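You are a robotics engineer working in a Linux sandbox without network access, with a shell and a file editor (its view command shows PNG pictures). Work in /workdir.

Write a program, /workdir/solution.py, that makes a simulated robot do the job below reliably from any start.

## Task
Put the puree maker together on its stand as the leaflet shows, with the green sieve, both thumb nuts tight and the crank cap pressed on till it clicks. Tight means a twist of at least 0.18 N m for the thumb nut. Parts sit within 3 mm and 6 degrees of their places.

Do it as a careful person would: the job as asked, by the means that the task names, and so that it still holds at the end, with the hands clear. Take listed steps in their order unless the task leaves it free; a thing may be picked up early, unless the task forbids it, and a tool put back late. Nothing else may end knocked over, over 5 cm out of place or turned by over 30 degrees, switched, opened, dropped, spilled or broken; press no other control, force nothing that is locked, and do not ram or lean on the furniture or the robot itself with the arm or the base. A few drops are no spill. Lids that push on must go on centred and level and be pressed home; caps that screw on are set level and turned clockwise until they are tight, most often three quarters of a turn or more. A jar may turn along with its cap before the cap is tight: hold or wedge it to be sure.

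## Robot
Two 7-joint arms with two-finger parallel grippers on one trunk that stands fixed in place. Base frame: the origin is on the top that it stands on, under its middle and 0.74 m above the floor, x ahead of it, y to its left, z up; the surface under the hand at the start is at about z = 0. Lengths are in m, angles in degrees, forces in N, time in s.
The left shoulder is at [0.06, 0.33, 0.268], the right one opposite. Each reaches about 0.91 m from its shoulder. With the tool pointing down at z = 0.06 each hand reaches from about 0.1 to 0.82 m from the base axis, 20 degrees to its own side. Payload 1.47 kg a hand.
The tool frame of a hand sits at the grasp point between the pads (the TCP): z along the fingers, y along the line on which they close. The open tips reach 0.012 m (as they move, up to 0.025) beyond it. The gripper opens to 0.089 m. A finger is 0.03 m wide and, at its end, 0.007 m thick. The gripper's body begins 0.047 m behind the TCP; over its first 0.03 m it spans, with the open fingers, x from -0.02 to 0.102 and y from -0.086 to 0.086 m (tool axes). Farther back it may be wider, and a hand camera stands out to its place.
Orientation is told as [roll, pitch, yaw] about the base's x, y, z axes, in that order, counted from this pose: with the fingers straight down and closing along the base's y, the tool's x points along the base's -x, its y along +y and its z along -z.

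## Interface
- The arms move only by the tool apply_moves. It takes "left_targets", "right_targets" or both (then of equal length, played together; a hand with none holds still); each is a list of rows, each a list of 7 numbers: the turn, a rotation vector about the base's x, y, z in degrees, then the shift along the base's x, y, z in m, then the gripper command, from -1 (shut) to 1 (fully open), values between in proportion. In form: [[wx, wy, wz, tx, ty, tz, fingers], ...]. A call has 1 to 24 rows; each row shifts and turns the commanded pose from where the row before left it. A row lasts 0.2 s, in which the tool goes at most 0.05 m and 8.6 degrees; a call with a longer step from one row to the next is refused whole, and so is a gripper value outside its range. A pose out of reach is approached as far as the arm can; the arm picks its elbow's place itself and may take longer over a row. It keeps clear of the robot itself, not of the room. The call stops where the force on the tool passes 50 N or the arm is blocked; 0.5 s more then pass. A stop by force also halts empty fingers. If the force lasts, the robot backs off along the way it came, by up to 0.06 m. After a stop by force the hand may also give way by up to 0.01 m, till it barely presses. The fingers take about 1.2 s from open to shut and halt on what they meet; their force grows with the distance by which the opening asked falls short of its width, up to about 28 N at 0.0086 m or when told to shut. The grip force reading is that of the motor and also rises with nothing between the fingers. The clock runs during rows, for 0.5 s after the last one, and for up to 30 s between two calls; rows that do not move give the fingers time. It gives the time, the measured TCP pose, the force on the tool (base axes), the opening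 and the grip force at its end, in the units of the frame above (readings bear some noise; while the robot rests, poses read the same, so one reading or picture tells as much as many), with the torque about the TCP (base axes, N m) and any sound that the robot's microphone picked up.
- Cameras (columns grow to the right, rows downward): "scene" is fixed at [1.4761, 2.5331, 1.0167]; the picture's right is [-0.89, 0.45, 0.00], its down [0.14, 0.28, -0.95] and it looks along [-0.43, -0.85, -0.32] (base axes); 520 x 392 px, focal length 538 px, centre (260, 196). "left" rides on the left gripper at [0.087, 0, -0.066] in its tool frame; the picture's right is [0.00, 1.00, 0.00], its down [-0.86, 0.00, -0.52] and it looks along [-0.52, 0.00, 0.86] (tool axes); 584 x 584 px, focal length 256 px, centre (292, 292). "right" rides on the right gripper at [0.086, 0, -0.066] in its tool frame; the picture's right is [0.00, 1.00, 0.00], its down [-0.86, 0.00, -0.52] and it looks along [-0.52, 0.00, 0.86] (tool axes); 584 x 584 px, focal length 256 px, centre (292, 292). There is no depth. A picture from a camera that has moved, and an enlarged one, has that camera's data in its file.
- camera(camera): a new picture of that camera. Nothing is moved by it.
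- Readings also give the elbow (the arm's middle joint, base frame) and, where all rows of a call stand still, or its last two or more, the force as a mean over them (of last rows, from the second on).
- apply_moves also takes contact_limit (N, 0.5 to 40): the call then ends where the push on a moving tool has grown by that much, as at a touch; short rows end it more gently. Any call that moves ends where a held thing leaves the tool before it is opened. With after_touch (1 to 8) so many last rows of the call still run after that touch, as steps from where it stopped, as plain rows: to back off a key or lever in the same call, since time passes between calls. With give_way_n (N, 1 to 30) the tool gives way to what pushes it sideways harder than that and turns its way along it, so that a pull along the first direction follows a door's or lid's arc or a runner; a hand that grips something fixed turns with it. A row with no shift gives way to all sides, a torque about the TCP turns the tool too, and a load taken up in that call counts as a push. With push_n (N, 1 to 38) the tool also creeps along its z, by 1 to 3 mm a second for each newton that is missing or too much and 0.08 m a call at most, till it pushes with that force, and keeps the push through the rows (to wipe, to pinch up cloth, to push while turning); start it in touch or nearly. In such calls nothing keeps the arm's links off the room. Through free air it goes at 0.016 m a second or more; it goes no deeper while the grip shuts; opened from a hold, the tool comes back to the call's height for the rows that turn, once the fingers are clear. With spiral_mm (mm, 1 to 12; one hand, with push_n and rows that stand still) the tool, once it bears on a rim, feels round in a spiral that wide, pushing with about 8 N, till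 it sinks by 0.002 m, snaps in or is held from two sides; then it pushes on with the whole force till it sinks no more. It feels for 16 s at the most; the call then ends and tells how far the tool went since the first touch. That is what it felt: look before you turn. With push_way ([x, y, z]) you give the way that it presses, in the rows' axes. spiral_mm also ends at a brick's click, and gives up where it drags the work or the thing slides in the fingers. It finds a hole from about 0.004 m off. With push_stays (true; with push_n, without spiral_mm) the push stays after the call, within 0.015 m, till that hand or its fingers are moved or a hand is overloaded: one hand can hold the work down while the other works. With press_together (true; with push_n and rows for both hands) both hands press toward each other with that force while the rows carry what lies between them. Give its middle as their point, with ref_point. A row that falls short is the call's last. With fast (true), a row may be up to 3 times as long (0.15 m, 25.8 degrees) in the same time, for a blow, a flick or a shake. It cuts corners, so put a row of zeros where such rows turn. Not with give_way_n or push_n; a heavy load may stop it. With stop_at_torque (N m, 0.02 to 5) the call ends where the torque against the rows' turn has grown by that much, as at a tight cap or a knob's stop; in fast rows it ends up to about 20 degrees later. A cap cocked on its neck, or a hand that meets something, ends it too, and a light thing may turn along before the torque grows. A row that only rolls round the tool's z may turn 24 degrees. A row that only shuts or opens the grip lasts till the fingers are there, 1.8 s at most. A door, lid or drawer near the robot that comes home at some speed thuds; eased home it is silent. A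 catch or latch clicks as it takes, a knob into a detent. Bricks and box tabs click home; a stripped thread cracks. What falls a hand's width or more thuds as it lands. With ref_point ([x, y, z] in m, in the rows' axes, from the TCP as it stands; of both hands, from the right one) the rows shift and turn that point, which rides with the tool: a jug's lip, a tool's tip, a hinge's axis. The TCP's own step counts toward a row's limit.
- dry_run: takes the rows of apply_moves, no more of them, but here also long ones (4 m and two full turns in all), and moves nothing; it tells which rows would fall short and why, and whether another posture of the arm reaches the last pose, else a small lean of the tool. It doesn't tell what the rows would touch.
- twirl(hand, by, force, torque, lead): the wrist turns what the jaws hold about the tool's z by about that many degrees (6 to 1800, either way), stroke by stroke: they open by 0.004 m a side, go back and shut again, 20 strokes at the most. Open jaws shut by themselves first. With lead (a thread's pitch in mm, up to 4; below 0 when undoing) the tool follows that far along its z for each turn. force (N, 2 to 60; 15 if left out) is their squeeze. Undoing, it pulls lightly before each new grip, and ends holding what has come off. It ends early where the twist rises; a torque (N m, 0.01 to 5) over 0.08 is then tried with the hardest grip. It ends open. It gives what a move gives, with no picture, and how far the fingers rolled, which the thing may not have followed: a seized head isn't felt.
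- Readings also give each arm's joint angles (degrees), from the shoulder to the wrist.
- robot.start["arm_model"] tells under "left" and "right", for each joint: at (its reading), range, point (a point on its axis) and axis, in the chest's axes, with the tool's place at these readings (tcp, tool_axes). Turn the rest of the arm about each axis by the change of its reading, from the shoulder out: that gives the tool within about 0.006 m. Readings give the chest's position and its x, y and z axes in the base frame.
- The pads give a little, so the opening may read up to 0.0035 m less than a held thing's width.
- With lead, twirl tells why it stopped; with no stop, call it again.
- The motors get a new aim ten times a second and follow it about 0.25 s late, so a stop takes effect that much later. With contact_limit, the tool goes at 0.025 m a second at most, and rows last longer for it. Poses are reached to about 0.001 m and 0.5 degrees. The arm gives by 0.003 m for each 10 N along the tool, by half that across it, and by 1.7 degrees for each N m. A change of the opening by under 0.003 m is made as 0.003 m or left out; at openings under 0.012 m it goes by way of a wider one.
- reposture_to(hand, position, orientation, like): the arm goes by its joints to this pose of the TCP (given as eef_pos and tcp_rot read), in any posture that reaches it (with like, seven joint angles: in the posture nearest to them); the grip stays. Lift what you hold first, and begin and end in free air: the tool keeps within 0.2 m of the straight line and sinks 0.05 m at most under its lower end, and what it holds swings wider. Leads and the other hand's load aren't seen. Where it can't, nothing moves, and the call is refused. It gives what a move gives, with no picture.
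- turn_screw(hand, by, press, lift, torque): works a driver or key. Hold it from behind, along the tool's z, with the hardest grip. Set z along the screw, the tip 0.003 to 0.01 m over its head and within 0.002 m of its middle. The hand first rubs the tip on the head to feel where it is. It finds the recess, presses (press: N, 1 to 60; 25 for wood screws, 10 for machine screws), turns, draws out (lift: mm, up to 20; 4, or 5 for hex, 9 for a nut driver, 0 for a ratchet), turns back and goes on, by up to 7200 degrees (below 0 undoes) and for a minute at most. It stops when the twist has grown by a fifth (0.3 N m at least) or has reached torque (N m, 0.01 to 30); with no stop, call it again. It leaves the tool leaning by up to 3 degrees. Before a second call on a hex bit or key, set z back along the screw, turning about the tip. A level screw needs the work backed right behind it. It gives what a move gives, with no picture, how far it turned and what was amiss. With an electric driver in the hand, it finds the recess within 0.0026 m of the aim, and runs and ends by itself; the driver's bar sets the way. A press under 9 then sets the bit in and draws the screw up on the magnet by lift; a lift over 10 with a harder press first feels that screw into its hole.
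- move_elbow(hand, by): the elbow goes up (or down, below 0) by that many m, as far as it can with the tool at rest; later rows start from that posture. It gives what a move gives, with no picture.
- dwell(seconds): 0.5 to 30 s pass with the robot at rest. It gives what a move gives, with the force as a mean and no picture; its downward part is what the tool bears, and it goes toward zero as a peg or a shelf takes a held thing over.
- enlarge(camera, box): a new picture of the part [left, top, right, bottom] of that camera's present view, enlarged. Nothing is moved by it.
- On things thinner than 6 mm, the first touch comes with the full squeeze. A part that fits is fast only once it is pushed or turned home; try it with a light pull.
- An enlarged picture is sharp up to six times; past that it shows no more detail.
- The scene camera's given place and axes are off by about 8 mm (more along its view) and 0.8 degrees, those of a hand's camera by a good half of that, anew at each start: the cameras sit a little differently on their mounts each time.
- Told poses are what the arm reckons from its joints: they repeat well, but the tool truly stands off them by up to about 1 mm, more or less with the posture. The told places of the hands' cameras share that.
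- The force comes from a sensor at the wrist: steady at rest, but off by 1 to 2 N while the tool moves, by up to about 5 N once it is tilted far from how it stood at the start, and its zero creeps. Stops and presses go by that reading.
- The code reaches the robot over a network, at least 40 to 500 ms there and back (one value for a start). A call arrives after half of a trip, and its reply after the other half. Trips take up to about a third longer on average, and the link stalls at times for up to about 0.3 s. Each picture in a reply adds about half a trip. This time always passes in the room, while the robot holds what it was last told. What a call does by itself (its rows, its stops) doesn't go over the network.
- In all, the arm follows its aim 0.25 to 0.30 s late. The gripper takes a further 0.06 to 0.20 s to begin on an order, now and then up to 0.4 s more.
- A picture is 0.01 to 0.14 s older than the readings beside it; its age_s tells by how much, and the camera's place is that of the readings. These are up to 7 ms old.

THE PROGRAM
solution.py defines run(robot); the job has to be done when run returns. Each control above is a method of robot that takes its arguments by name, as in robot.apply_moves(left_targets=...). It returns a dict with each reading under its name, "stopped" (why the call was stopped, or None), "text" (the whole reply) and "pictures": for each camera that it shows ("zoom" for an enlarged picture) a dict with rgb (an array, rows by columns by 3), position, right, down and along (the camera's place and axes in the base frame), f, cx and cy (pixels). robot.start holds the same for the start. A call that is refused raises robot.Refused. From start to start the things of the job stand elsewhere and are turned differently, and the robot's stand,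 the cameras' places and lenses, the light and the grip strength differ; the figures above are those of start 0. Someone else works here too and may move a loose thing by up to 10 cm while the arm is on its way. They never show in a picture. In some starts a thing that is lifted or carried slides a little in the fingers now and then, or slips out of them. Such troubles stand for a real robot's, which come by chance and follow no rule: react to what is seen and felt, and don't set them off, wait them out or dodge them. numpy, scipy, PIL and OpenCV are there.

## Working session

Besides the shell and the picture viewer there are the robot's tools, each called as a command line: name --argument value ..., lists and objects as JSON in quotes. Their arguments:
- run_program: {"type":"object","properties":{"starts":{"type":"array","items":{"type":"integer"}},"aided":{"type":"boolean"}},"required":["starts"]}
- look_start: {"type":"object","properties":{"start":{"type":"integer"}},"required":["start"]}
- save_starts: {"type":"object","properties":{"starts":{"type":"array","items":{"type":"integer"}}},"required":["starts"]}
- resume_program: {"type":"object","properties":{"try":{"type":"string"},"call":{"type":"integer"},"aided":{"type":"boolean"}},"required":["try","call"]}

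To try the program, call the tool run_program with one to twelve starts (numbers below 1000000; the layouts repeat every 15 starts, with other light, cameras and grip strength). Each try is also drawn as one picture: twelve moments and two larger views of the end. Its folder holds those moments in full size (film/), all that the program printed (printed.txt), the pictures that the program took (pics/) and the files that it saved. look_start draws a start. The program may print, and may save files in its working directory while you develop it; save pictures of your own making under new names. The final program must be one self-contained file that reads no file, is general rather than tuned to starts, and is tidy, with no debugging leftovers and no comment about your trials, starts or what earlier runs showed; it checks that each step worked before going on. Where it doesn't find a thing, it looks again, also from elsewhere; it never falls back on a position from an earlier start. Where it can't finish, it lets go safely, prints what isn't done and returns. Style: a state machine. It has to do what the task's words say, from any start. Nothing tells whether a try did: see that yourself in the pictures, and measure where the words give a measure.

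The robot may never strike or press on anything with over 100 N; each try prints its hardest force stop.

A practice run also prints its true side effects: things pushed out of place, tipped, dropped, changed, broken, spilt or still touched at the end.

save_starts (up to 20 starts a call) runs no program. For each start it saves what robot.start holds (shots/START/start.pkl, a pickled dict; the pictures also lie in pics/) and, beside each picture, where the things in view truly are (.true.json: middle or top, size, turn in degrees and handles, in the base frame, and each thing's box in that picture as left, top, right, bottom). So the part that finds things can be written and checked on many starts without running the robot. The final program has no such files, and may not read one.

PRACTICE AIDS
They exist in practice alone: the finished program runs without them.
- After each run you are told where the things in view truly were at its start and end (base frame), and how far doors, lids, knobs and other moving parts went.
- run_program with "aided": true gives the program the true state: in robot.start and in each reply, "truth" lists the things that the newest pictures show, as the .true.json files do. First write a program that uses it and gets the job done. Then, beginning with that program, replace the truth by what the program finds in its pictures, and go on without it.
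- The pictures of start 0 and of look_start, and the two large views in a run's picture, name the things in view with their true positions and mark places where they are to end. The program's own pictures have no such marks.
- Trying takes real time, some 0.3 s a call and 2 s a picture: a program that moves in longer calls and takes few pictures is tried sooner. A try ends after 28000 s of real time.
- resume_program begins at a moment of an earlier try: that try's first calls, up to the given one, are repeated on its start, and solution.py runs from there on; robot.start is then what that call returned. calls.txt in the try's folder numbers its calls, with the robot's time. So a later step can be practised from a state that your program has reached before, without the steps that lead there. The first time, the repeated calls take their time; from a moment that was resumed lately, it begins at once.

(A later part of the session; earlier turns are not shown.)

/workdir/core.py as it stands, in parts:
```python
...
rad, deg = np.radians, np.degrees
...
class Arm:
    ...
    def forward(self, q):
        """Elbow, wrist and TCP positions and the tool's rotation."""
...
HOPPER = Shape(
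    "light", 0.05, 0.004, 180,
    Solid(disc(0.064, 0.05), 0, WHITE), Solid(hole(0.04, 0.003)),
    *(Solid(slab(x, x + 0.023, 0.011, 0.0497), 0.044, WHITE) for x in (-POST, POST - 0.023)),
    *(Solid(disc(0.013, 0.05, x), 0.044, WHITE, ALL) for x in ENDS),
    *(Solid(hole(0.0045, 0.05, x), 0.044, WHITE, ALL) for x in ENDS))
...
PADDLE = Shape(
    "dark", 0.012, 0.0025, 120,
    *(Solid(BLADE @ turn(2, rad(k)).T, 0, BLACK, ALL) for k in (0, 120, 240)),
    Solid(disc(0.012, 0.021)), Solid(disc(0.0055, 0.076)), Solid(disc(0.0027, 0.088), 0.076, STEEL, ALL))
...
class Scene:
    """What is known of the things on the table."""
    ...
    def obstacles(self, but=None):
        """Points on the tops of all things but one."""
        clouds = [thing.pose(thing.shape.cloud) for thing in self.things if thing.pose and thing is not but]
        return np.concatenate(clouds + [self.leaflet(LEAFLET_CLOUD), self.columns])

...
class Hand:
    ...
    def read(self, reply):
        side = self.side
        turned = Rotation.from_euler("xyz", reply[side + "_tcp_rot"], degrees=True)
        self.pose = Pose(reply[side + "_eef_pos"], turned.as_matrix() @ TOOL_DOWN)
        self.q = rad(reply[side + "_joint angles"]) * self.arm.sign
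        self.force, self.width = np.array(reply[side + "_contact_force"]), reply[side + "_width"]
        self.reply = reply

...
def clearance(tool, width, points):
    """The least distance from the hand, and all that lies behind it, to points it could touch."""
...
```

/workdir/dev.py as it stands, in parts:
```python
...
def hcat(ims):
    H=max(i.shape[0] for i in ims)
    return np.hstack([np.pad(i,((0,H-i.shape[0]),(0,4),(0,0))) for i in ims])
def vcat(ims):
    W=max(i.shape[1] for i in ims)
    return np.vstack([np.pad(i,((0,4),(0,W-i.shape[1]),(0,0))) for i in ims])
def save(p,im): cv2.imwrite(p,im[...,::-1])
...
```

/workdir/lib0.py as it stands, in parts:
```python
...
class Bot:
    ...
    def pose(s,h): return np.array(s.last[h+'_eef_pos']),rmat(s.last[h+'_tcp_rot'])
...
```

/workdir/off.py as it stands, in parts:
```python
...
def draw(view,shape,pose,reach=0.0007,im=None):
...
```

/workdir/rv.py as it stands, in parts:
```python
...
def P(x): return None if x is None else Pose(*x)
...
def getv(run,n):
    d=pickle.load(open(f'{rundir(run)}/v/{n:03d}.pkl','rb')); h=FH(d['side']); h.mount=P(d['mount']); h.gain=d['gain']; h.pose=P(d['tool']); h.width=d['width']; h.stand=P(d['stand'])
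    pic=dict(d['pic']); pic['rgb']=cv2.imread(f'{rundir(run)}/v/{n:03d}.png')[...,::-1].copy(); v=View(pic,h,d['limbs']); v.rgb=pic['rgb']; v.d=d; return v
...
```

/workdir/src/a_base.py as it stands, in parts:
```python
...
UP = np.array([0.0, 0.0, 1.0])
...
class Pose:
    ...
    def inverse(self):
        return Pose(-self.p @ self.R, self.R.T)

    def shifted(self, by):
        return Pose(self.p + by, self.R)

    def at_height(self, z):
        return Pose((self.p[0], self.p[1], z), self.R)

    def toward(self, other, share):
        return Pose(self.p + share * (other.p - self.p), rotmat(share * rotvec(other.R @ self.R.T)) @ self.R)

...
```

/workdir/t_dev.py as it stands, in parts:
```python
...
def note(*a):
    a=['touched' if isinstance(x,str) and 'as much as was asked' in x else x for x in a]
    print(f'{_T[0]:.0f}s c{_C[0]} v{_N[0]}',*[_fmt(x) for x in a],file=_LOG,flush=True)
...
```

```bash
cd /workdir; cat src/h_job.py t_dev.py rv.py build.py
```

```text
# ---------------------------------------------------------------- the job

def note(*a):
    pass


class Trouble(Exception):
    """A step cannot be finished."""


class Job:
    """The state machine: each state is a method that returns the next one, or None at the end."""

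    def __init__(self, robot):
        self.robot, self.hands = robot, []
        self.hands += [Hand(robot, side, self.hands) for side in SIDES]
        self.scene = Scene([hand.arm.shoulder[:2] for hand in self.hands])
        self.todo = list(STEPS)
        self.hand = self.plan = self.held = None
        self.tries = 0

    def run(self):
        state = self.survey
        while state:
            try:
                state = state()
            except Trouble as trouble:
                print(trouble)
                state = self.finish

    @property
    def step(self):
        return self.todo[0]

    @property
    def thing(self):
        return self.scene[self.step.name]

    # Getting about

    def rise(self, hand):
        if hand.pose.p[2] < ALOFT - 0.01:
            hand.move(aloft(hand, hand.pose))

    def park(self, hand):
        self.rise(hand)
        hand.reposture(rad([75 * SIDES[hand.side], -25, 0, 115, 0, 90, 0]))

    def travel(self, hand, q):
        """Bring a hand to a posture high above the table, with the other one out of the way."""
        if self.hand not in (None, hand):
            self.park(self.hand)
        self.hand = hand
        self.rise(hand)
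        return hand.reposture(q)

    # States

    def survey(self):
        """Look over the table with both hands and find the stand and the leaflet."""
        for hand in self.hands:
            hand.grip = 1.0
            hand.move(hand.pose.at_height(0.42))
        self.hand, self.views = self.hands[1], []
        for hand in self.hands:
            views = []
            for way in (60, 5, -50):
                self.travel(hand, rad([way * SIDES[hand.side], -55, 0, 133, 0, 71, 0]))
                views.append(hand.look())
            hand.balance(views)
            self.views += views
        scene = self.scene
        stand = scene.search(scene.stand, self.views, [view.open_table() for view in self.views])
        if stand is None:
            raise Trouble("The stand was not found.")
        scene.leaflet, _ = find_leaflet(self.views, stand)
        if stand.inverse()(scene.leaflet.p)[1] < 0:
            stand = stand @ Pose.level(0, 0, 0, np.pi)
        scene.stand.pose, scene.stand.fixed = stand, True
        return self.calibrate

    def calibrate(self):
        """Fit each camera's mount, and the stand as that arm sees it, from views all round."""
        scene = self.scene
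        for hand in self.hands[::-1]:
            out = scene.stand.pose.p - hand.arm.shoulder
            poses = [tool_at(scene.stand.pose.p + z * UP, np.arctan2(out[1], out[0]) + np.pi + rad(way))
                     for way, z in ((-120, 0.34), (-120, 0.3), (-40, 0.21), (40, 0.3), (120, 0.21))]
            self.travel(hand, posture_for(hand, poses[0])[0])
            views = []
            for pose in poses[1:]:
                hand.move(pose)
                views.append(hand.look(scene.stand.pose(STAND.cloud), 0.02))
            mask = views[0].open_table()
            guess = scene.search(scene.stand, views[:1], [mask], scene.stand.pose.p, 0.03) or scene.stand.pose
            guess = Pose.level(*guess.p[:2], 0, scene.stand.pose.yaw + wrap(guess.yaw - scene.stand.pose.yaw, np.pi))
            x, quality = fit(
                STAND, views, lambda x, view: (view.told @ nudge(x)).inverse() @ guess @ Pose.level(*x[6:8], 0, x[8]),
                [0.004] * 3 + [0.008] * 3 + [0.01, 0.01, 0.03], (0.016, 0.012, 0.008, 0.004, 0.002, 0.001, 0.001))
            hand.mount, hand.stand = nudge(x), guess @ Pose.level(*x[6:8], 0, x[8])
            note("cal", hand.side, x[:6] * 1000, hand.stand.p * 1000, deg(hand.stand.yaw), quality)
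            if quality < 0.6:
                raise Trouble("The stand could not be measured.")
            scene.stand.pose = hand.stand
        scene.update(self.views)
        return self.approach

    def approach(self):
        """Go to above the part and look whether it and its neighbours still lie as planned for."""
        thing, scene = self.thing, self.scene
        self.tries += 1
        if self.tries > 4 or thing.pose is None:
            raise Trouble("no luck")
        for _ in range(4):
            plan = next(make_plans(self.step, thing, scene, self.hands), None)
            if plan is None:
                raise Trouble("no plan")
            hand = plan.hand
            if hand is not self.hand or abs(hand.q - plan.stage).max() > rad(12):
                self.travel(hand, plan.stage)
            before = [(other, other.pose) for other in scene.things if other.pose]
            hand.set_opening(self.step.opening)
            scene.update([hand.look()])
            moved = [(other.name, other.pose.p - pose.p) for other, pose in before if norm(other.pose.p - pose.p) > 0.008]
            note(self.step.name, hand.side, "cost", plan.cost, "aside", plan.aside, deg(plan.pick), deg(plan.place), moved)
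            for other, pose in before:
                if other.shape.repeat:
                    other.pose = other.pose @ Pose.level(0, 0, 0, np.round((pose.yaw - other.pose.yaw) / other.shape.repeat) * other.shape.repeat)
            if not moved:
                break
        self.plan = plan
        return self.grasp

    def grasp(self):
        """Measure the part from close by, go down round it and close the fingers."""
        hand, thing, step = self.hand, self.thing, self.step
        hand.move(backed(thing.pose @ self.plan.grasp, HOVER))
        pose, quality = locate(thing.shape, [hand.look(thing.pose(thing.shape.cloud))], thing.pose)
        note(" hover", (pose.p - thing.pose.p) * 1000, deg(pose.yaw - thing.pose.yaw), quality, pose.p * 1000)
        if quality < 0.45:
            return self.approach
        thing.pose = pose
        tool = pose @ self.plan.grasp
        hand.move(backed(tool, 0.045))
        for distance in (0.01, 0.0):
            if not hand.move(backed(tool, distance), contact_limit=5):
                break
        note(" down", tool.inverse()(hand.pose.p) * 1000, deg(rotvec(hand.pose.R @ tool.R.T)), hand.reply["stopped"])
        if not hand.near(tool, 0.003, 2):
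            hand.move(backed(hand.pose, HOVER))
            return self.approach
        hand.set_opening(0)
        found, quality = locate(thing.shape, [hand.look(pose(thing.shape.cloud))], pose, reaches=(0.003, 0.0015, 0.0007, 0.0005))
        note(" shut", hand.width, hand.force, pose.inverse()(found.p) * 1000, deg(found.yaw - pose.yaw), quality)
        if abs(hand.width - step.width) > 0.004:
            hand.set_opening(step.opening)
            hand.move(backed(hand.pose, HOVER))
            return self.approach
        self.held = hand.pose.inverse() @ (found if quality > 0.5 else pose)
        return self.carry

    def in_hand(self, label):
        hand, shape = self.hand, self.thing.shape
        guess = hand.pose @ self.held
        view = hand.look(guess(shape.cloud))
        found, quality = locate(shape, [view], guess, (0.002, 0.002, 0.002, 0.03, 0.03, 0.03), (0.004, 0.002, 0.001, 0.0005))
        note(" " + label, hand.width, guess.inverse()(found.p) * 1000, deg(rotvec(guess.R.T @ found.R)), quality)
        return found, quality

    def carry(self):
        hand, plan, step, thing = self.hand, self.plan, self.step, self.thing
        hand.move(backed(hand.pose, 0.04), step=0.02)
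        self.in_hand("lifted")
        end = (plan.goal @ self.held.inverse()).shifted((step.entry + 0.012) * UP)
        paths = carry_paths(plan, hand.pose, end, self.held, thing.shape, self.scene.obstacles(but=thing))
        path = next((path for _, path in zip(range(8), paths) if hand.can_follow(*path, end)), None)
        if path:
            hand.move(*path, end, step=0.03)
        else:
            note(" by reposture")
            self.travel(hand, posture_for(hand, aloft(hand, end), plan.place)[0])
            hand.move(end, step=0.03)
        note(" carried", path and path[0].p[2], hand.reply["stopped"], (hand.pose.p - end.p) * 1000, deg(hand.q - plan.place))
        self.in_hand("arrived")
        return self.seat

    def seat(self):
        hand, plan, step, thing = self.hand, self.plan, self.step, self.thing
        tool = plan.goal @ self.held.inverse()
        hand.move(tool.shifted((step.entry + 0.004) * UP))
        hand.look((hand.pose @ self.held)(thing.shape.cloud), 0.02)
        for attempt in range(3):
            hand.move(tool.shifted(-0.003 * UP), contact_limit=5)
            gap = hand.pose.p[2] - tool.p[2]
            note(" touch", (hand.pose.p - tool.p) * 1000, hand.force, hand.reply["stopped"])
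            if gap < 0.002 or step.name.endswith("nut"):
                break
            hand.stay(4, push_n=10, spiral_mm=3, push_way=[0, 0, -1])
            note(" spiral", (hand.pose.p - tool.p) * 1000, hand.force, hand.reply["text"][:250])
            tool = Pose((*hand.pose.p[:2], tool.p[2]), tool.R)
        if step.name.endswith("nut") and not plan.aside:
            for _ in range(4):
                hand.call("twirl", hand=hand.side, by=1800, force=15, torque=0.25, lead=1.25)
                note(" twirl", (hand.pose.p - tool.p) * 1000, deg(hand.q[6]), hand.width, hand.reply["stopped"], hand.reply["text"][:300])
                if hand.reply["stopped"]:
                    break
        if step.name == "crank cap" and not plan.aside:
            hand.stay(10, push_n=26)
            note(" press", (hand.pose.p - tool.p) * 1000, hand.force, hand.reply["text"])
        hand.move(hand.pose.shifted(0.0003 * max(hand.force[2], 0) * UP))
        hand.set_opening(step.opening)
        hand.move(backed(hand.pose, 0.06))
        hand.look(plan.goal(thing.shape.cloud), 0.02)
        thing.pose, thing.fixed = plan.goal, not plan.aside
        self.tries = 0
        if thing.fixed:
            self.todo.pop(0)
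        return self.approach if self.todo else self.finish

    def finish(self):
        self.park(self.hand)
        print("Not done: " + ", ".join(step.name for step in self.todo) if self.todo else "The puree maker is assembled.")


def run(robot):
    Job(robot).run()
import pickle as _pk, os as _os
_LOG=open('log.txt','w'); _N=[0]; _JOB=[None]; _T=[0]
def _fmt(a):
    if isinstance(a,np.ndarray): return '['+' '.join(_fmt(x) for x in a.ravel().tolist())+']'
    if isinstance(a,(float,np.floating)): return f'{a:.4f}' if 0<abs(a)<0.1 and abs(a*1e4-round(a*1e4))<1e-6 else f'{a:.1f}' if abs(a)>1 else f'{a:.2f}'
    if isinstance(a,(list,tuple)): return '('+', '.join(_fmt(x) for x in a)+')'
    return str(a)
def note(*a):
    a=['touched' if isinstance(x,str) and 'as much as was asked' in x else x for x in a]
    print(f'{_T[0]:.0f}s c{_C[0]} v{_N[0]}',*[_fmt(x) for x in a],file=_LOG,flush=True)
_C=[0]
class _Proxy:
    def __init__(s,r): s._r=r; s.start=r.start; s.Refused=r.Refused; s.truth=None
    def __getattr__(s,n):
        f=getattr(s._r,n)
        def g(**k):
            _C[0]+=1
            try: r=f(**k)
            except s.Refused as e: note('REFUSED',n,str(e)[:200]); raise
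            if 't' in r: _T[0]=r['t']
            if 'truth' in r: s.truth=r['truth']
            if r.get('pictures'): s.pic=next(iter(r['pictures'].values()))
            extra={k:v for k,v in r.items() if not k.startswith(('left_','right_','chest','stopped')) and 'joints allow' not in k and 'times; it' not in k and k not in('t','text','stopped','pictures','truth','taken')}
            if n not in('dry_run',) and (extra or (r.get('stopped') and 'as much as was asked' not in r['stopped'])): note('   *',n,r.get('stopped'),str(extra)[:300])
            if n=='dry_run' and 'short' in r['text']: note('   * dry',r['text'][:160])
            return r
        return g
_look=Hand.look
def _look2(self,points=None,margin=0.008):
    v=_look(self,points,margin); _N[0]+=1; j=_JOB[0]
    _os.makedirs('v',exist_ok=True); pic=dict(self.robot.pic); cv2.imwrite(f'v/{_N[0]:03d}.png',pic.pop('rgb')[...,::-1])
    P=lambda p:None if p is None else (p.p,p.R)
    import sys; fn=[sys._getframe(i).f_code.co_name for i in(1,2)]
    _pk.dump(dict(pic=pic,side=self.side,tool=P(self.pose),width=self.width,limbs=v.limbs,mount=P(self.mount),gain=self.gain,stand=P(self.stand),truth=self.robot.truth,fn=fn,
        step=j.todo[0].name if j.todo else None,held=P(j.held),things={t.name:(P(t.pose),t.fixed) for t in j.scene.things},leaflet=P(j.scene.leaflet),goal=P(j.plan.goal) if j.plan else None),open(f'v/{_N[0]:03d}.pkl','wb'))
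    return v
Hand.look=_look2
def run(robot):
    _JOB[0]=Job(_Proxy(robot))
    _JOB[0].run(); note('end')
from off import *
import sys
SH={t.name:t.shape for t in Scene([(0,0)]).things}
def P(x): return None if x is None else Pose(*x)
def rundir(r): return r if '/' in str(r) else sorted(glob.glob(f'runs/{r}*'))[-1]
def getv(run,n):
    d=pickle.load(open(f'{rundir(run)}/v/{n:03d}.pkl','rb')); h=FH(d['side']); h.mount=P(d['mount']); h.gain=d['gain']; h.pose=P(d['tool']); h.width=d['width']; h.stand=P(d['stand'])
    pic=dict(d['pic']); pic['rgb']=cv2.imread(f'{rundir(run)}/v/{n:03d}.png')[...,::-1].copy(); v=View(pic,h,d['limbs']); v.rgb=pic['rgb']; v.d=d; return v
def label(im,t): im=np.ascontiguousarray(im); cv2.putText(im,t,(4,18),0,.6,(255,0,255),2); return im
def sheet_(ims,cols=4,size=470,out='tmp/a.png'):
    ims=[cv2.resize(i,(size,size),interpolation=cv2.INTER_AREA) for i in ims]; save(out,vcat([hcat(ims[i:i+cols]) for i in range(0,len(ims),cols)]))
if __name__=='__main__':
    ims=[]
    for n in map(int,sys.argv[2:]):
        v=getv(sys.argv[1],abs(n)); im=v.rgb; d=v.d
        if n>0 and d['step']:
            pose=v.tool@P(d['held']) if d['held'] is not None and d['fn'][0] in('in_hand','seat') and v.width<.03 else P(d['things'][d['step']][0])
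            if pose: im=draw(v,SH[d['step']],pose)
        ims.append(label(im,f"{abs(n)} {d['fn'][0]}"))
    sheet_(ims,min(4,len(ims)),470 if len(ims)>3 else 584)
import sys,glob
src=''.join(open(f).read() for f in sorted(glob.glob('/workdir/src/*.py')))
open('/workdir/core.py','w').write(src)
for f in sys.argv[1:]: src+='\n\n'+open(f).read()
open('/workdir/solution.py','w').write(src)
```

```bash
cd /workdir; cat runs/007_start11/log.txt | cut -c1-260 | tail -70; ls runs/007_start11/film; python3 rv.py 007 -33 -34 -35 -36 -37 -39 -40 -41
```

```text
159s c106 v34  touch [0.26 -0.44 0.40] [-0.20 0.20 0.60] stopped in row 1 (left hand): the force on the tool changed by as much as was asked; the commanded pose now lies on the row's line, as far along as the tool got
160s c107 v34    * apply_moves None {"left joints allow a turn about the tool's z of": [310.0, -130.0]}
161s c108 v34    * apply_moves None {"left joints allow a turn about the tool's z of": [310.0, -130.0]}
162s c109 v34    * apply_moves None {"left joints allow a turn about the tool's z of": [320.0, -140.0]}
162s c110 v34    * enlarge None {'3.34 times; it has an f, cx and cy of its own': ''}
164s c111 v35    * apply_moves None {"left joints allow a turn about the tool's z of": [360.0, -180.0]}
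172s c114 v35    * apply_moves None {"right joints allow a turn about the tool's z of": [80.0, -270.0]}
172s c115 v36 paddle right cost 0.38 aside False [53.6 11.5 -0.97 133.6 0.34 34.9 95.0] [64.9 26.0 -0.10 97.9 0.05 56.1 35.0] ()
174s c116 v36    * apply_moves None {"right joints allow a turn about the tool's z of": [80.0, -270.0]}
174s c117 v36    * enlarge None {'4.87 times; it has an f, cx and cy of its own': ''}
174s c117 v37  hover [0.05 0.04 0.00] 0.85 0.61 [328.7 20.9 0.00]
175s c118 v37    * apply_moves None {"right joints allow a turn about the tool's z of": [80.0, -270.0]}
177s c119 v37    * apply_moves None {"right joints allow a turn about the tool's z of": [80.0, -310.0]}
178s c120 v37    * apply_moves None {"right joints allow a turn about the tool's z of": [80.0, -310.0]}
178s c120 v37  down [-0.44 -0.04 0.30] [0.10 -0.35 0.00] None
180s c121 v37    * apply_moves None {"right joints allow a turn about the tool's z of": [80.0, -310.0]}
180s c122 v37    * enlarge None {'2.25 times; it has an f, cx and cy of its own': ''}
180s c122 v38  shut 0.0116 [-0.20 0.10 0.00] [-0.53 -0.47 0.00] 1.3 0.68
181s c123 v38    * apply_moves None {"right joints allow a turn about the tool's z of": [80.0, -270.0]}
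181s c124 v38    * enlarge None {'2.25 times; it has an f, cx and cy of its own': ''}
181s c124 v39  lifted 0.0116 [0.24 -0.02 0.73] [0.51 -0.14 -0.27] 0.78
186s c126 v39    * apply_moves None {"right joints allow a turn about the tool's z of": [140.0, -240.0]}
186s c126 v39  carried 0.16 None [0.43 0.53 0.20] [-14.6 -0.92 17.3 -2.1 -8.1 3.9 6.6]
186s c127 v39    * enlarge None {'2.25 times; it has an f, cx and cy of its own': ''}
186s c127 v40  arrived 0.0116 [0.14 2.1 -3.6] [-5.0 -2.0 -0.97] 0.00
187s c128 v40    * apply_moves None {"right joints allow a turn about the tool's z of": [140.0, -240.0]}
187s c129 v40    * enlarge None {'1.81 times; it has an f, cx and cy of its own': ''}
189s c130 v41    * apply_moves None {"right joints allow a turn about the tool's z of": [150.0, -240.0]}
189s c130 v41  touch [-0.47 -0.57 -3.0] [0.10 0.10 -0.20] None
190s c131 v41    * apply_moves None {"right joints allow a turn about the tool's z of": [150.0, -240.0]}
191s c132 v41    * apply_moves None {"right joints allow a turn about the tool's z of": [150.0, -240.0]}
192s c133 v41    * apply_moves None {"right joints allow a turn about the tool's z of": [140.0, -240.0]}
192s c134 v41    * enlarge None {'3.01 times; it has an f, cx and cy of its own': ''}
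194s c135 v42    * apply_moves None {"right joints allow a turn about the tool's z of": [140.0, -230.0]}
194s c136 v42 REFUSED reposture_to it found no way there; nothing moved
195s c137 v42    * apply_moves None {"right joints allow a turn about the tool's z of": [140.0, -230.0]}
195s c138 v43 bridge bar right cost 3.1 aside False [22.8 49.8 71.0 126.2 -62.7 54.4 -25.0] [69.5 20.1 -4.0 105.2 1.7 54.8 20.0] ()
197s c139 v43    * apply_moves None {'right hand out of reach, approached as far as the arm can': 'row 8 (row 8: the arm would meet the other arm; short by 0.009 m and 3.0 degrees)', "right joints allow a turn about the tool's z of": [180.0, 0.0]}
197s c140 v43    * enlarge None {'3.48 times; it has an f, cx and cy of its own': ''}
197s c140 v44  hover [0.65 0.24 0.00] -0.29 0.94 [23.4 139.8 0.00]
198s c141 v44    * apply_moves None {'right hand out of reach, approached as far as the arm can': 'row 1 (row 1: the arm would meet the other arm; short by 0.026 m and 8.0 degrees)', "right joints allow a turn about the tool's z of": [180.0, 0.0]}
199s c142 v44    * apply_moves None {'right hand out of reach, approached as far as the arm can': 'row 1 (row 1: the arm would meet the other arm; short by 0.029 m and 8.0 degrees)', "right joints allow a turn about the tool's z of": [180.0, 0.0]}
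200s c143 v44    * apply_moves None {'right hand out of reach, approached as far as the arm can': 'row 1 (row 1: the arm would meet the other arm; short by 0.03 m and 8.0 degrees)', "right joints allow a turn about the tool's z of": [180.0, 0.0]}
200s c143 v44  down [-117.4 87.6 -225.6] [-0.59 0.14 -71.9] None
201s c144 v44    * apply_moves None {"right joints allow a turn about the tool's z of": [180.0, -20.0]}
202s c145 v44    * apply_moves None {"right joints allow a turn about the tool's z of": [180.0, -170.0]}
202s c146 v44 REFUSED reposture_to it found no way there; nothing moved
203s c147 v44    * apply_moves None {"right joints allow a turn about the tool's z of": [180.0, -170.0]}
203s c148 v45 bridge bar right cost 3.1 aside False [23.0 49.3 70.6 126.2 -62.2 54.0 -25.0] [69.5 20.1 -4.0 105.2 1.7 54.8 20.0] ()
204s c149 v45    * apply_moves None {'right hand out of reach, approached as far as the arm can': 'row 2 (row 2: the arm would meet the other arm; short by 0.026 m and 7.0 degrees)', "right joints allow a turn about the tool's z of": [30.0, 0.0]}
204s c150 v45    * enlarge None {'4.20 times; it has an f, cx and cy of its own': ''}
204s c150 v46  hover [0.71 0.39 -0.00] -0.49 0.64 [23.7 139.9 -0.00]
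205s c151 v46    * apply_moves None {'right hand out of reach, approached as far as the arm can': 'row 1 (row 1: the arm would meet the other arm; short by 0.037 m and 8.0 degrees)', "right joints allow a turn about the tool's z of": [30.0, 0.0]}
206s c152 v46    * apply_moves None {'right hand out of reach, approached as far as the arm can': 'row 1 (row 1: the arm would meet the other arm; short by 0.036 m and 7.0 degrees)', "right joints allow a turn about the tool's z of": [30.0, 0.0]}
207s c153 v46    * apply_moves None {'right hand out of reach, approached as far as the arm can': 'row 1 (row 1: the arm would meet the other arm; short by 0.037 m and 7.0 degrees)', "right joints allow a turn about the tool's z of": [30.0, 0.0]}
207s c153 v46  down [-104.8 78.7 -307.3] [-0.27 0.19 -63.7] None
208s c154 v46    * apply_moves None {"right joints allow a turn about the tool's z of": [190.0, -20.0]}
208s c155 v46 REFUSED reposture_to it found no way there; nothing moved
209s c156 v46    * apply_moves None {"right joints allow a turn about the tool's z of": [190.0, -20.0]}
209s c157 v47 bridge bar right cost 3.1 aside False [23.0 49.2 70.5 126.3 -62.1 53.8 -25.0] [69.5 20.1 -4.0 105.2 1.7 54.8 20.0] ()
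210s c158 v47    * apply_moves None {'right hand out of reach, approached as far as the arm can': 'row 3 (row 3: the arm would meet the other arm; short by 0.036 m and 7.0 degrees)', "right joints allow a turn about the tool's z of": [70.0, -10.0]}
210s c159 v47    * enlarge None {'4.67 times; it has an f, cx and cy of its own': ''}
210s c159 v48  hover [0.00 0.00 0.00] 0.00 0.00 [23.7 139.9 -0.00]
210s c160 v48 REFUSED reposture_to it found no way there; nothing moved
212s c161 v48    * apply_moves None {"right joints allow a turn about the tool's z of": [70.0, -10.0]}
212s c162 v49 bridge bar right cost 3.1 aside False [23.0 49.2 70.5 126.3 -62.1 53.8 -25.0] [69.5 20.1 -4.0 105.2 1.7 54.8 20.0] ()
213s c163 v49    * apply_moves None {'right hand out of reach, approached as far as the arm can': 'row 1 (row 1: the arm would meet the other arm; short by 0.037 m and 7.0 degrees)', "right joints allow a turn about the tool's z of": [70.0, -10.0]}
213s c164 v49    * enlarge None {'4.67 times; it has an f, cx and cy of its own': ''}
213s c164 v50  hover [0.00 0.00 0.00] 0.00 0.00 [23.7 139.9 -0.00]
216s c165 v50 end
00_0s.png
01_17s.png
02_27s.png
03_46s.png
04_72s.png
05_83s.png
06_101s.png
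07_113s.png
08_141s.png
09_166s.png
10_186s.png
11_216s.png
```

View /workdir/tmp/a.png

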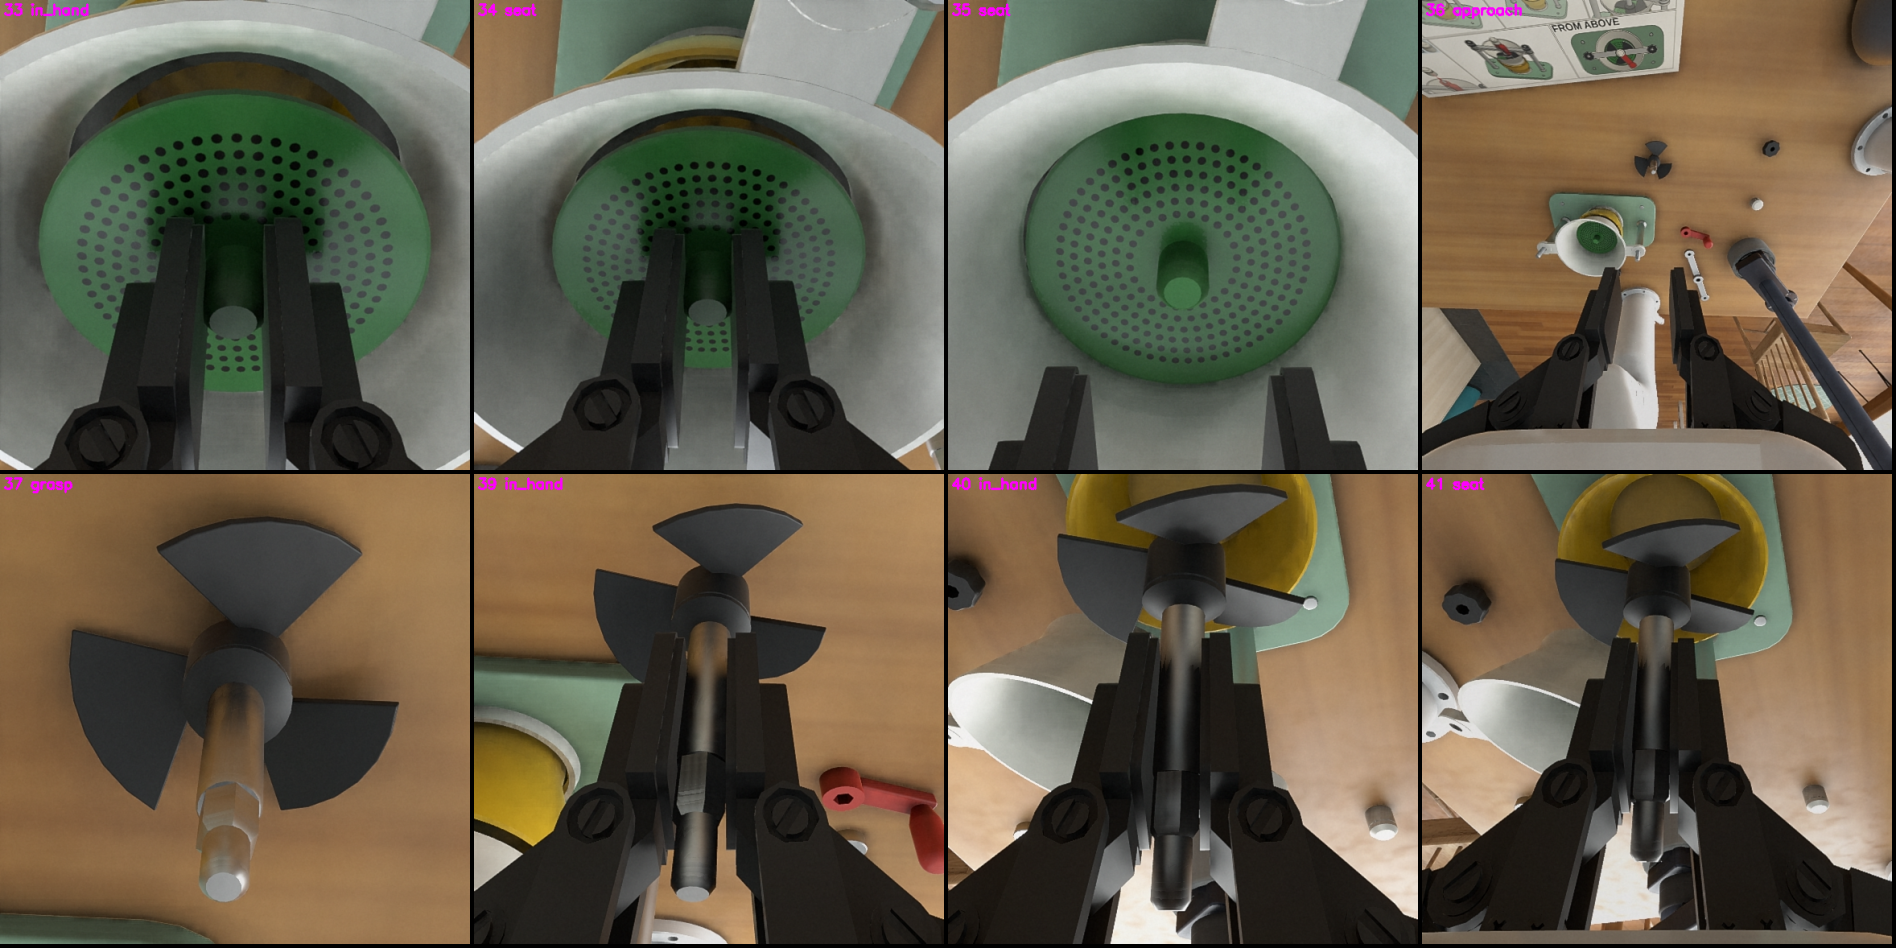

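```bash
cd /workdir; cat > tmp/z.py <<'E'
import sys; sys.path.insert(0,'/workdir')
from rv import *
v=getv('007',36); a=cv2.resize(v.rgb[220:380,120:300],None,fx=5,fy=5,interpolation=cv2.INTER_CUBIC)
im=draw(v,HOPPER,P(v.d['things']['hopper'][0]))
b=cv2.resize(im,(584,584))[220:380,120:300]; b=cv2.resize(b,None,fx=5,fy=5,interpolation=cv2.INTER_CUBIC)
c=cv2.resize(getv('007',28).rgb,(800,800)); d=cv2.resize(getv('007',27).rgb,(800,800))
save('tmp/a.png',vcat([hcat([a,b]),hcat([d,c])]))
E
python3 tmp/z.py; cat off.py; grep -n "hopper" -A22 runs/007_start11/log.txt | grep -v "allow\|times; it" | cut -c1-300 | head -30
```

```text
# offline helpers on top of core
import pickle,json,glob,time
from core import *
from dev import hcat,vcat,save
np.set_printoptions(precision=4,suppress=True,linewidth=170)
_st=pickle.load(open('shots/0/start.pkl','rb')); ARMS={k:Arm(_st['arm_model'][k],_st['chest position']) for k in('left','right')}
class FH:
    def __init__(s,side): s.side=side; s.mount=Pose(); s.gain=np.ones(3,np.float32); s.q=None
def mkview(pic,rd,h):
    h.pose=Pose(rd[h.side+'_eef_pos'],Rotation.from_euler('xyz',rd[h.side+'_tcp_rot'],degrees=True).as_matrix()@TOOL_DOWN); h.width=rd[h.side+'_width']
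    h.q=rad(rd[h.side+'_joint angles'])
    limbs=np.concatenate([ARMS[k].limbs(rad(rd[k+'_joint angles'])*ARMS[k].sign) for k in ARMS]); v=View(pic,h,limbs); v.rgb=pic['rgb']; return v
def truth(s):
    T={}
    for f in glob.glob(f'shots/{s%15}/pics/000_*.true.json'):
        for t in json.load(open(f))['things']: T[(t['name'],tuple(t['centre']))]=t
    return list(T.values())
def draw(view,shape,pose,reach=0.0007,im=None):
    im=view.rgb.copy() if im is None else im
    m=view.open_part(); loc=view.camera.inverse()@pose
    for c in cv2.findContours((m<.5).astype(np.uint8),cv2.RETR_LIST,cv2.CHAIN_APPROX_SIMPLE)[0]: cv2.polylines(im,[c],True,(0,255,255),1)
    pts,at,n,ok=view.edges(shape,loc,reach,m); px=view.pixels(loc(pts)); r=abs(((px-at)*n).sum(1))
    for p,a,o,e in zip(px,at,ok,r):
        cv2.circle(im,tuple(np.round(p*4).astype(int)),6,(0,0,255) if o and e<1.5+.0001*view.f/loc.p[2] else (255,0,255),-1,cv2.LINE_AA,2)
    return im
52:104s c65 v22 hopper left cost 2.5 aside False [78.5 30.0 -68.6 145.2 1.5 12.8 -20.0] [-45.9 5.9 5.3 127.5 9.2 74.3 105.0] ()
55-107s c67 v23  hover [0.00 0.70 -0.00] -0.18 0.94 [545.5 265.0 -0.00]
59-111s c70 v23  down [0.04 0.48 -0.49] [0.11 -0.17 0.15] None
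62-112s c72 v24  shut 0.0044 [-0.10 0.00 0.00] [-2.4 -2.4 0.00] 0.82 0.45
65-113s c74 v25  lifted 0.0044 [-0.74 -2.2 -0.99] [-1.3 1.5 0.97] 0.78
68-121s c77 v25  carried 0.20 None [0.49 -0.13 -0.40] [66.0 -1.4 -67.1 -3.6 2.9 8.1 -2.4]
70-121s c78 v26  arrived 0.0044 [1.1 0.13 0.92] [-0.67 0.61 1.9] 0.82
74-123s c81 v27  touch [0.29 0.57 29.2] [-0.50 0.80 0.50] stopped in row 1 (left hand): the force on the tool changed by as much as was asked; the commanded pose now lies on the row's line, as far along as the tool got
```

View /workdir/tmp/a.png

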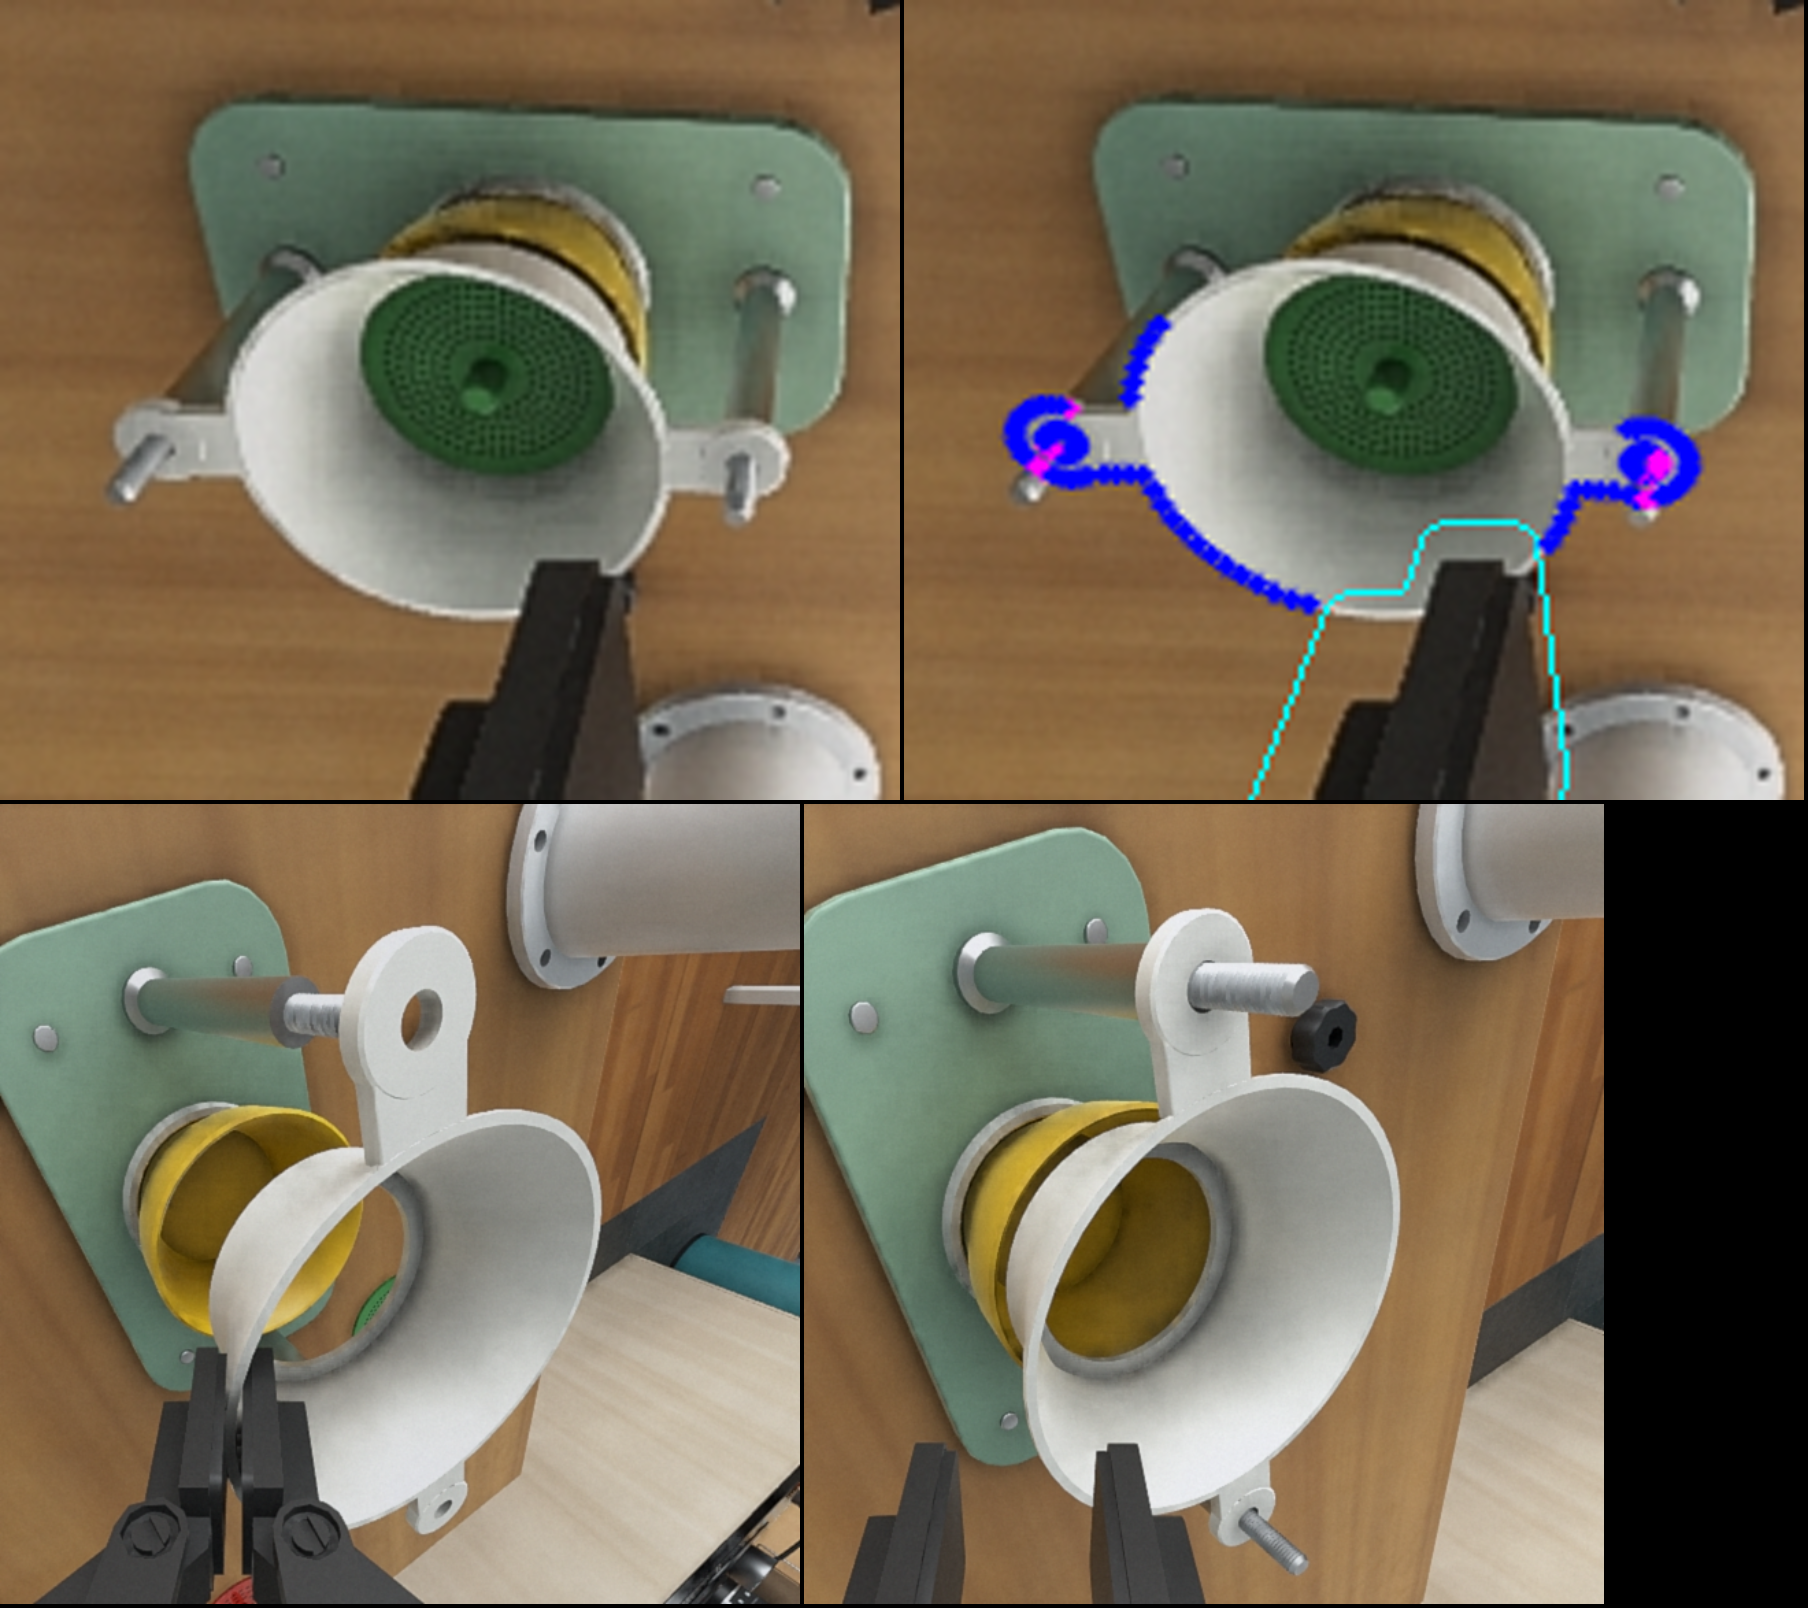

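```bash
cd /workdir; cat > tmp/z.py <<'E'
import sys; sys.path.insert(0,'/workdir')
from rv import *
v=getv('007',39); d=v.d
sc=Scene([a.shoulder[:2] for a in ARMS.values()]); sc.leaflet=P(d['leaflet'])
for t in sc.things: t.pose=P(d['things'][t.name][0]); print(t.name, None if t.pose is None else t.pose.p)
pts=sc.obstacles(but=sc['paddle']); held=P(d['held']); start=v.tool; end=(P(d['goal'])@held.inverse()).shifted(.028*UP)
tall=pts[pts[:,2]>.0815]; tree=cKDTree(tall[:,:2])
for s in np.linspace(0,1,13):
    tool=start.toward(end,s).at_height(end.p[2]); print(round(s,2),tool.p,tree.query((tool@held)(PADDLE.cloud)[:,:2])[0].min(),clearance(tool,.0116,tall))
E
python3 tmp/z.py
```

```text
stand [0.3078 0.1945 0.    ]
crock [ 0.2447 -0.3899 -0.    ]
hopper [0.3078 0.1945 0.0675]
bowl [0.3067 0.1941 0.012 ]
green sieve [0.3078 0.1945 0.0705]
red sieve [ 0.6617  0.4204 -0.    ]
bridge bar [0.0228 0.1395 0.    ]
paddle [0.3287 0.0209 0.    ]
crank [ 0.1586  0.0749 -0.    ]
first thumb nut [ 0.1905  0.2877 -0.    ]
second thumb nut [ 0.1979 -0.1571 -0.    ]
crank cap [ 0.1127 -0.0829 -0.    ]
0.0 [0.3283 0.0201 0.1625] 0.0760391880352301 0.1
0.08 [0.3265 0.0346 0.1625] 0.06120471333557119 0.1
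0.17 [0.3247 0.0492 0.1625] 0.046351881062017805 0.0917384182935084
0.25 [0.3228 0.0637 0.1625] 0.03149790385664226 0.07988439748664221
0.33 [0.321  0.0782 0.1625] 0.01663628622312079 0.06920590438435338
0.42 [0.3192 0.0928 0.1625] 0.0018124299040758651 0.06018731315772538
0.5 [0.3174 0.1073 0.1625] 0.0018117390195280256 0.05346380648019358
0.58 [0.3156 0.1218 0.1625] 0.0002324677111016032 0.049037813420039614
0.67 [0.3137 0.1363 0.1625] 0.0003859187282919323 0.04706373485631897
0.75 [0.3119 0.1509 0.1625] 0.000298876627065061 0.047340884565219656
0.83 [0.3101 0.1654 0.1625] 0.0005645523071191342 0.04978277303761415
0.92 [0.3083 0.1799 0.1625] 0.0006882159942538162 0.05459708094681655
1.0 [0.3065 0.1945 0.1625] 0.0001277186044169497 0.061676452276066586
```

```bash
cd /workdir
cat > build.py <<'E'
import sys,glob,re
src=''.join(open(f).read() for f in sorted(glob.glob('/workdir/src/*.py')))
clean=re.sub(r'(?m)^ *note\(.*\)\n','',src)
open('/workdir/core.py','w').write(clean)
for f in sys.argv[1:]: src+='\n\n'+open(f).read()
open('/workdir/solution.py','w').write(src if sys.argv[1:] else clean)
E
python3 - <<'E'
from off import *
a=ARMS['left']
for q in ([75,-25,0,115,0,90,0],[90,5,0,70,0,105,0],[90,0,0,85,0,95,0],[100,10,0,65,0,105,0],[60,-55,0,133,0,71,0]):
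    e,w,t,R=a.forward(rad(q)); print(q,e,w,t)
E
python3 - <<'E'
import cv2
ims=[cv2.imread(f'/workdir/shots/{s}/pics/000_scene.png') for s in (0,3,7,11)]
import numpy as np
cv2.imwrite('/workdir/tmp/a.png',np.vstack([np.hstack(ims[:2]),np.hstack(ims[2:])]))
E
```

```text
[75, -25, 0, 115, 0, 90, 0] [0.0402 0.2565 0.5559] [0.1288 0.5873 0.6334] [0.1485 0.6607 0.3865]
[90, 5, 0, 70, 0, 105, 0] [0.0599 0.408  0.5555] [0.0599 0.7188 0.7189] [0.0599 0.7948 0.4721]
[90, 0, 0, 85, 0, 95, 0] [0.0599 0.3826 0.5612] [0.0599 0.7171 0.6682] [0.0599 0.7931 0.4213]
[100, 10, 0, 65, 0, 105, 0] [0.0421 0.4312 0.5476] [-0.0119  0.7372  0.7111] [-0.0251  0.8121  0.4642]
[60, -55, 0, 133, 0, 71, 0] [-0.0451  0.1483  0.4792] [0.1144 0.4245 0.6262] [0.2105 0.591  0.4538]
```

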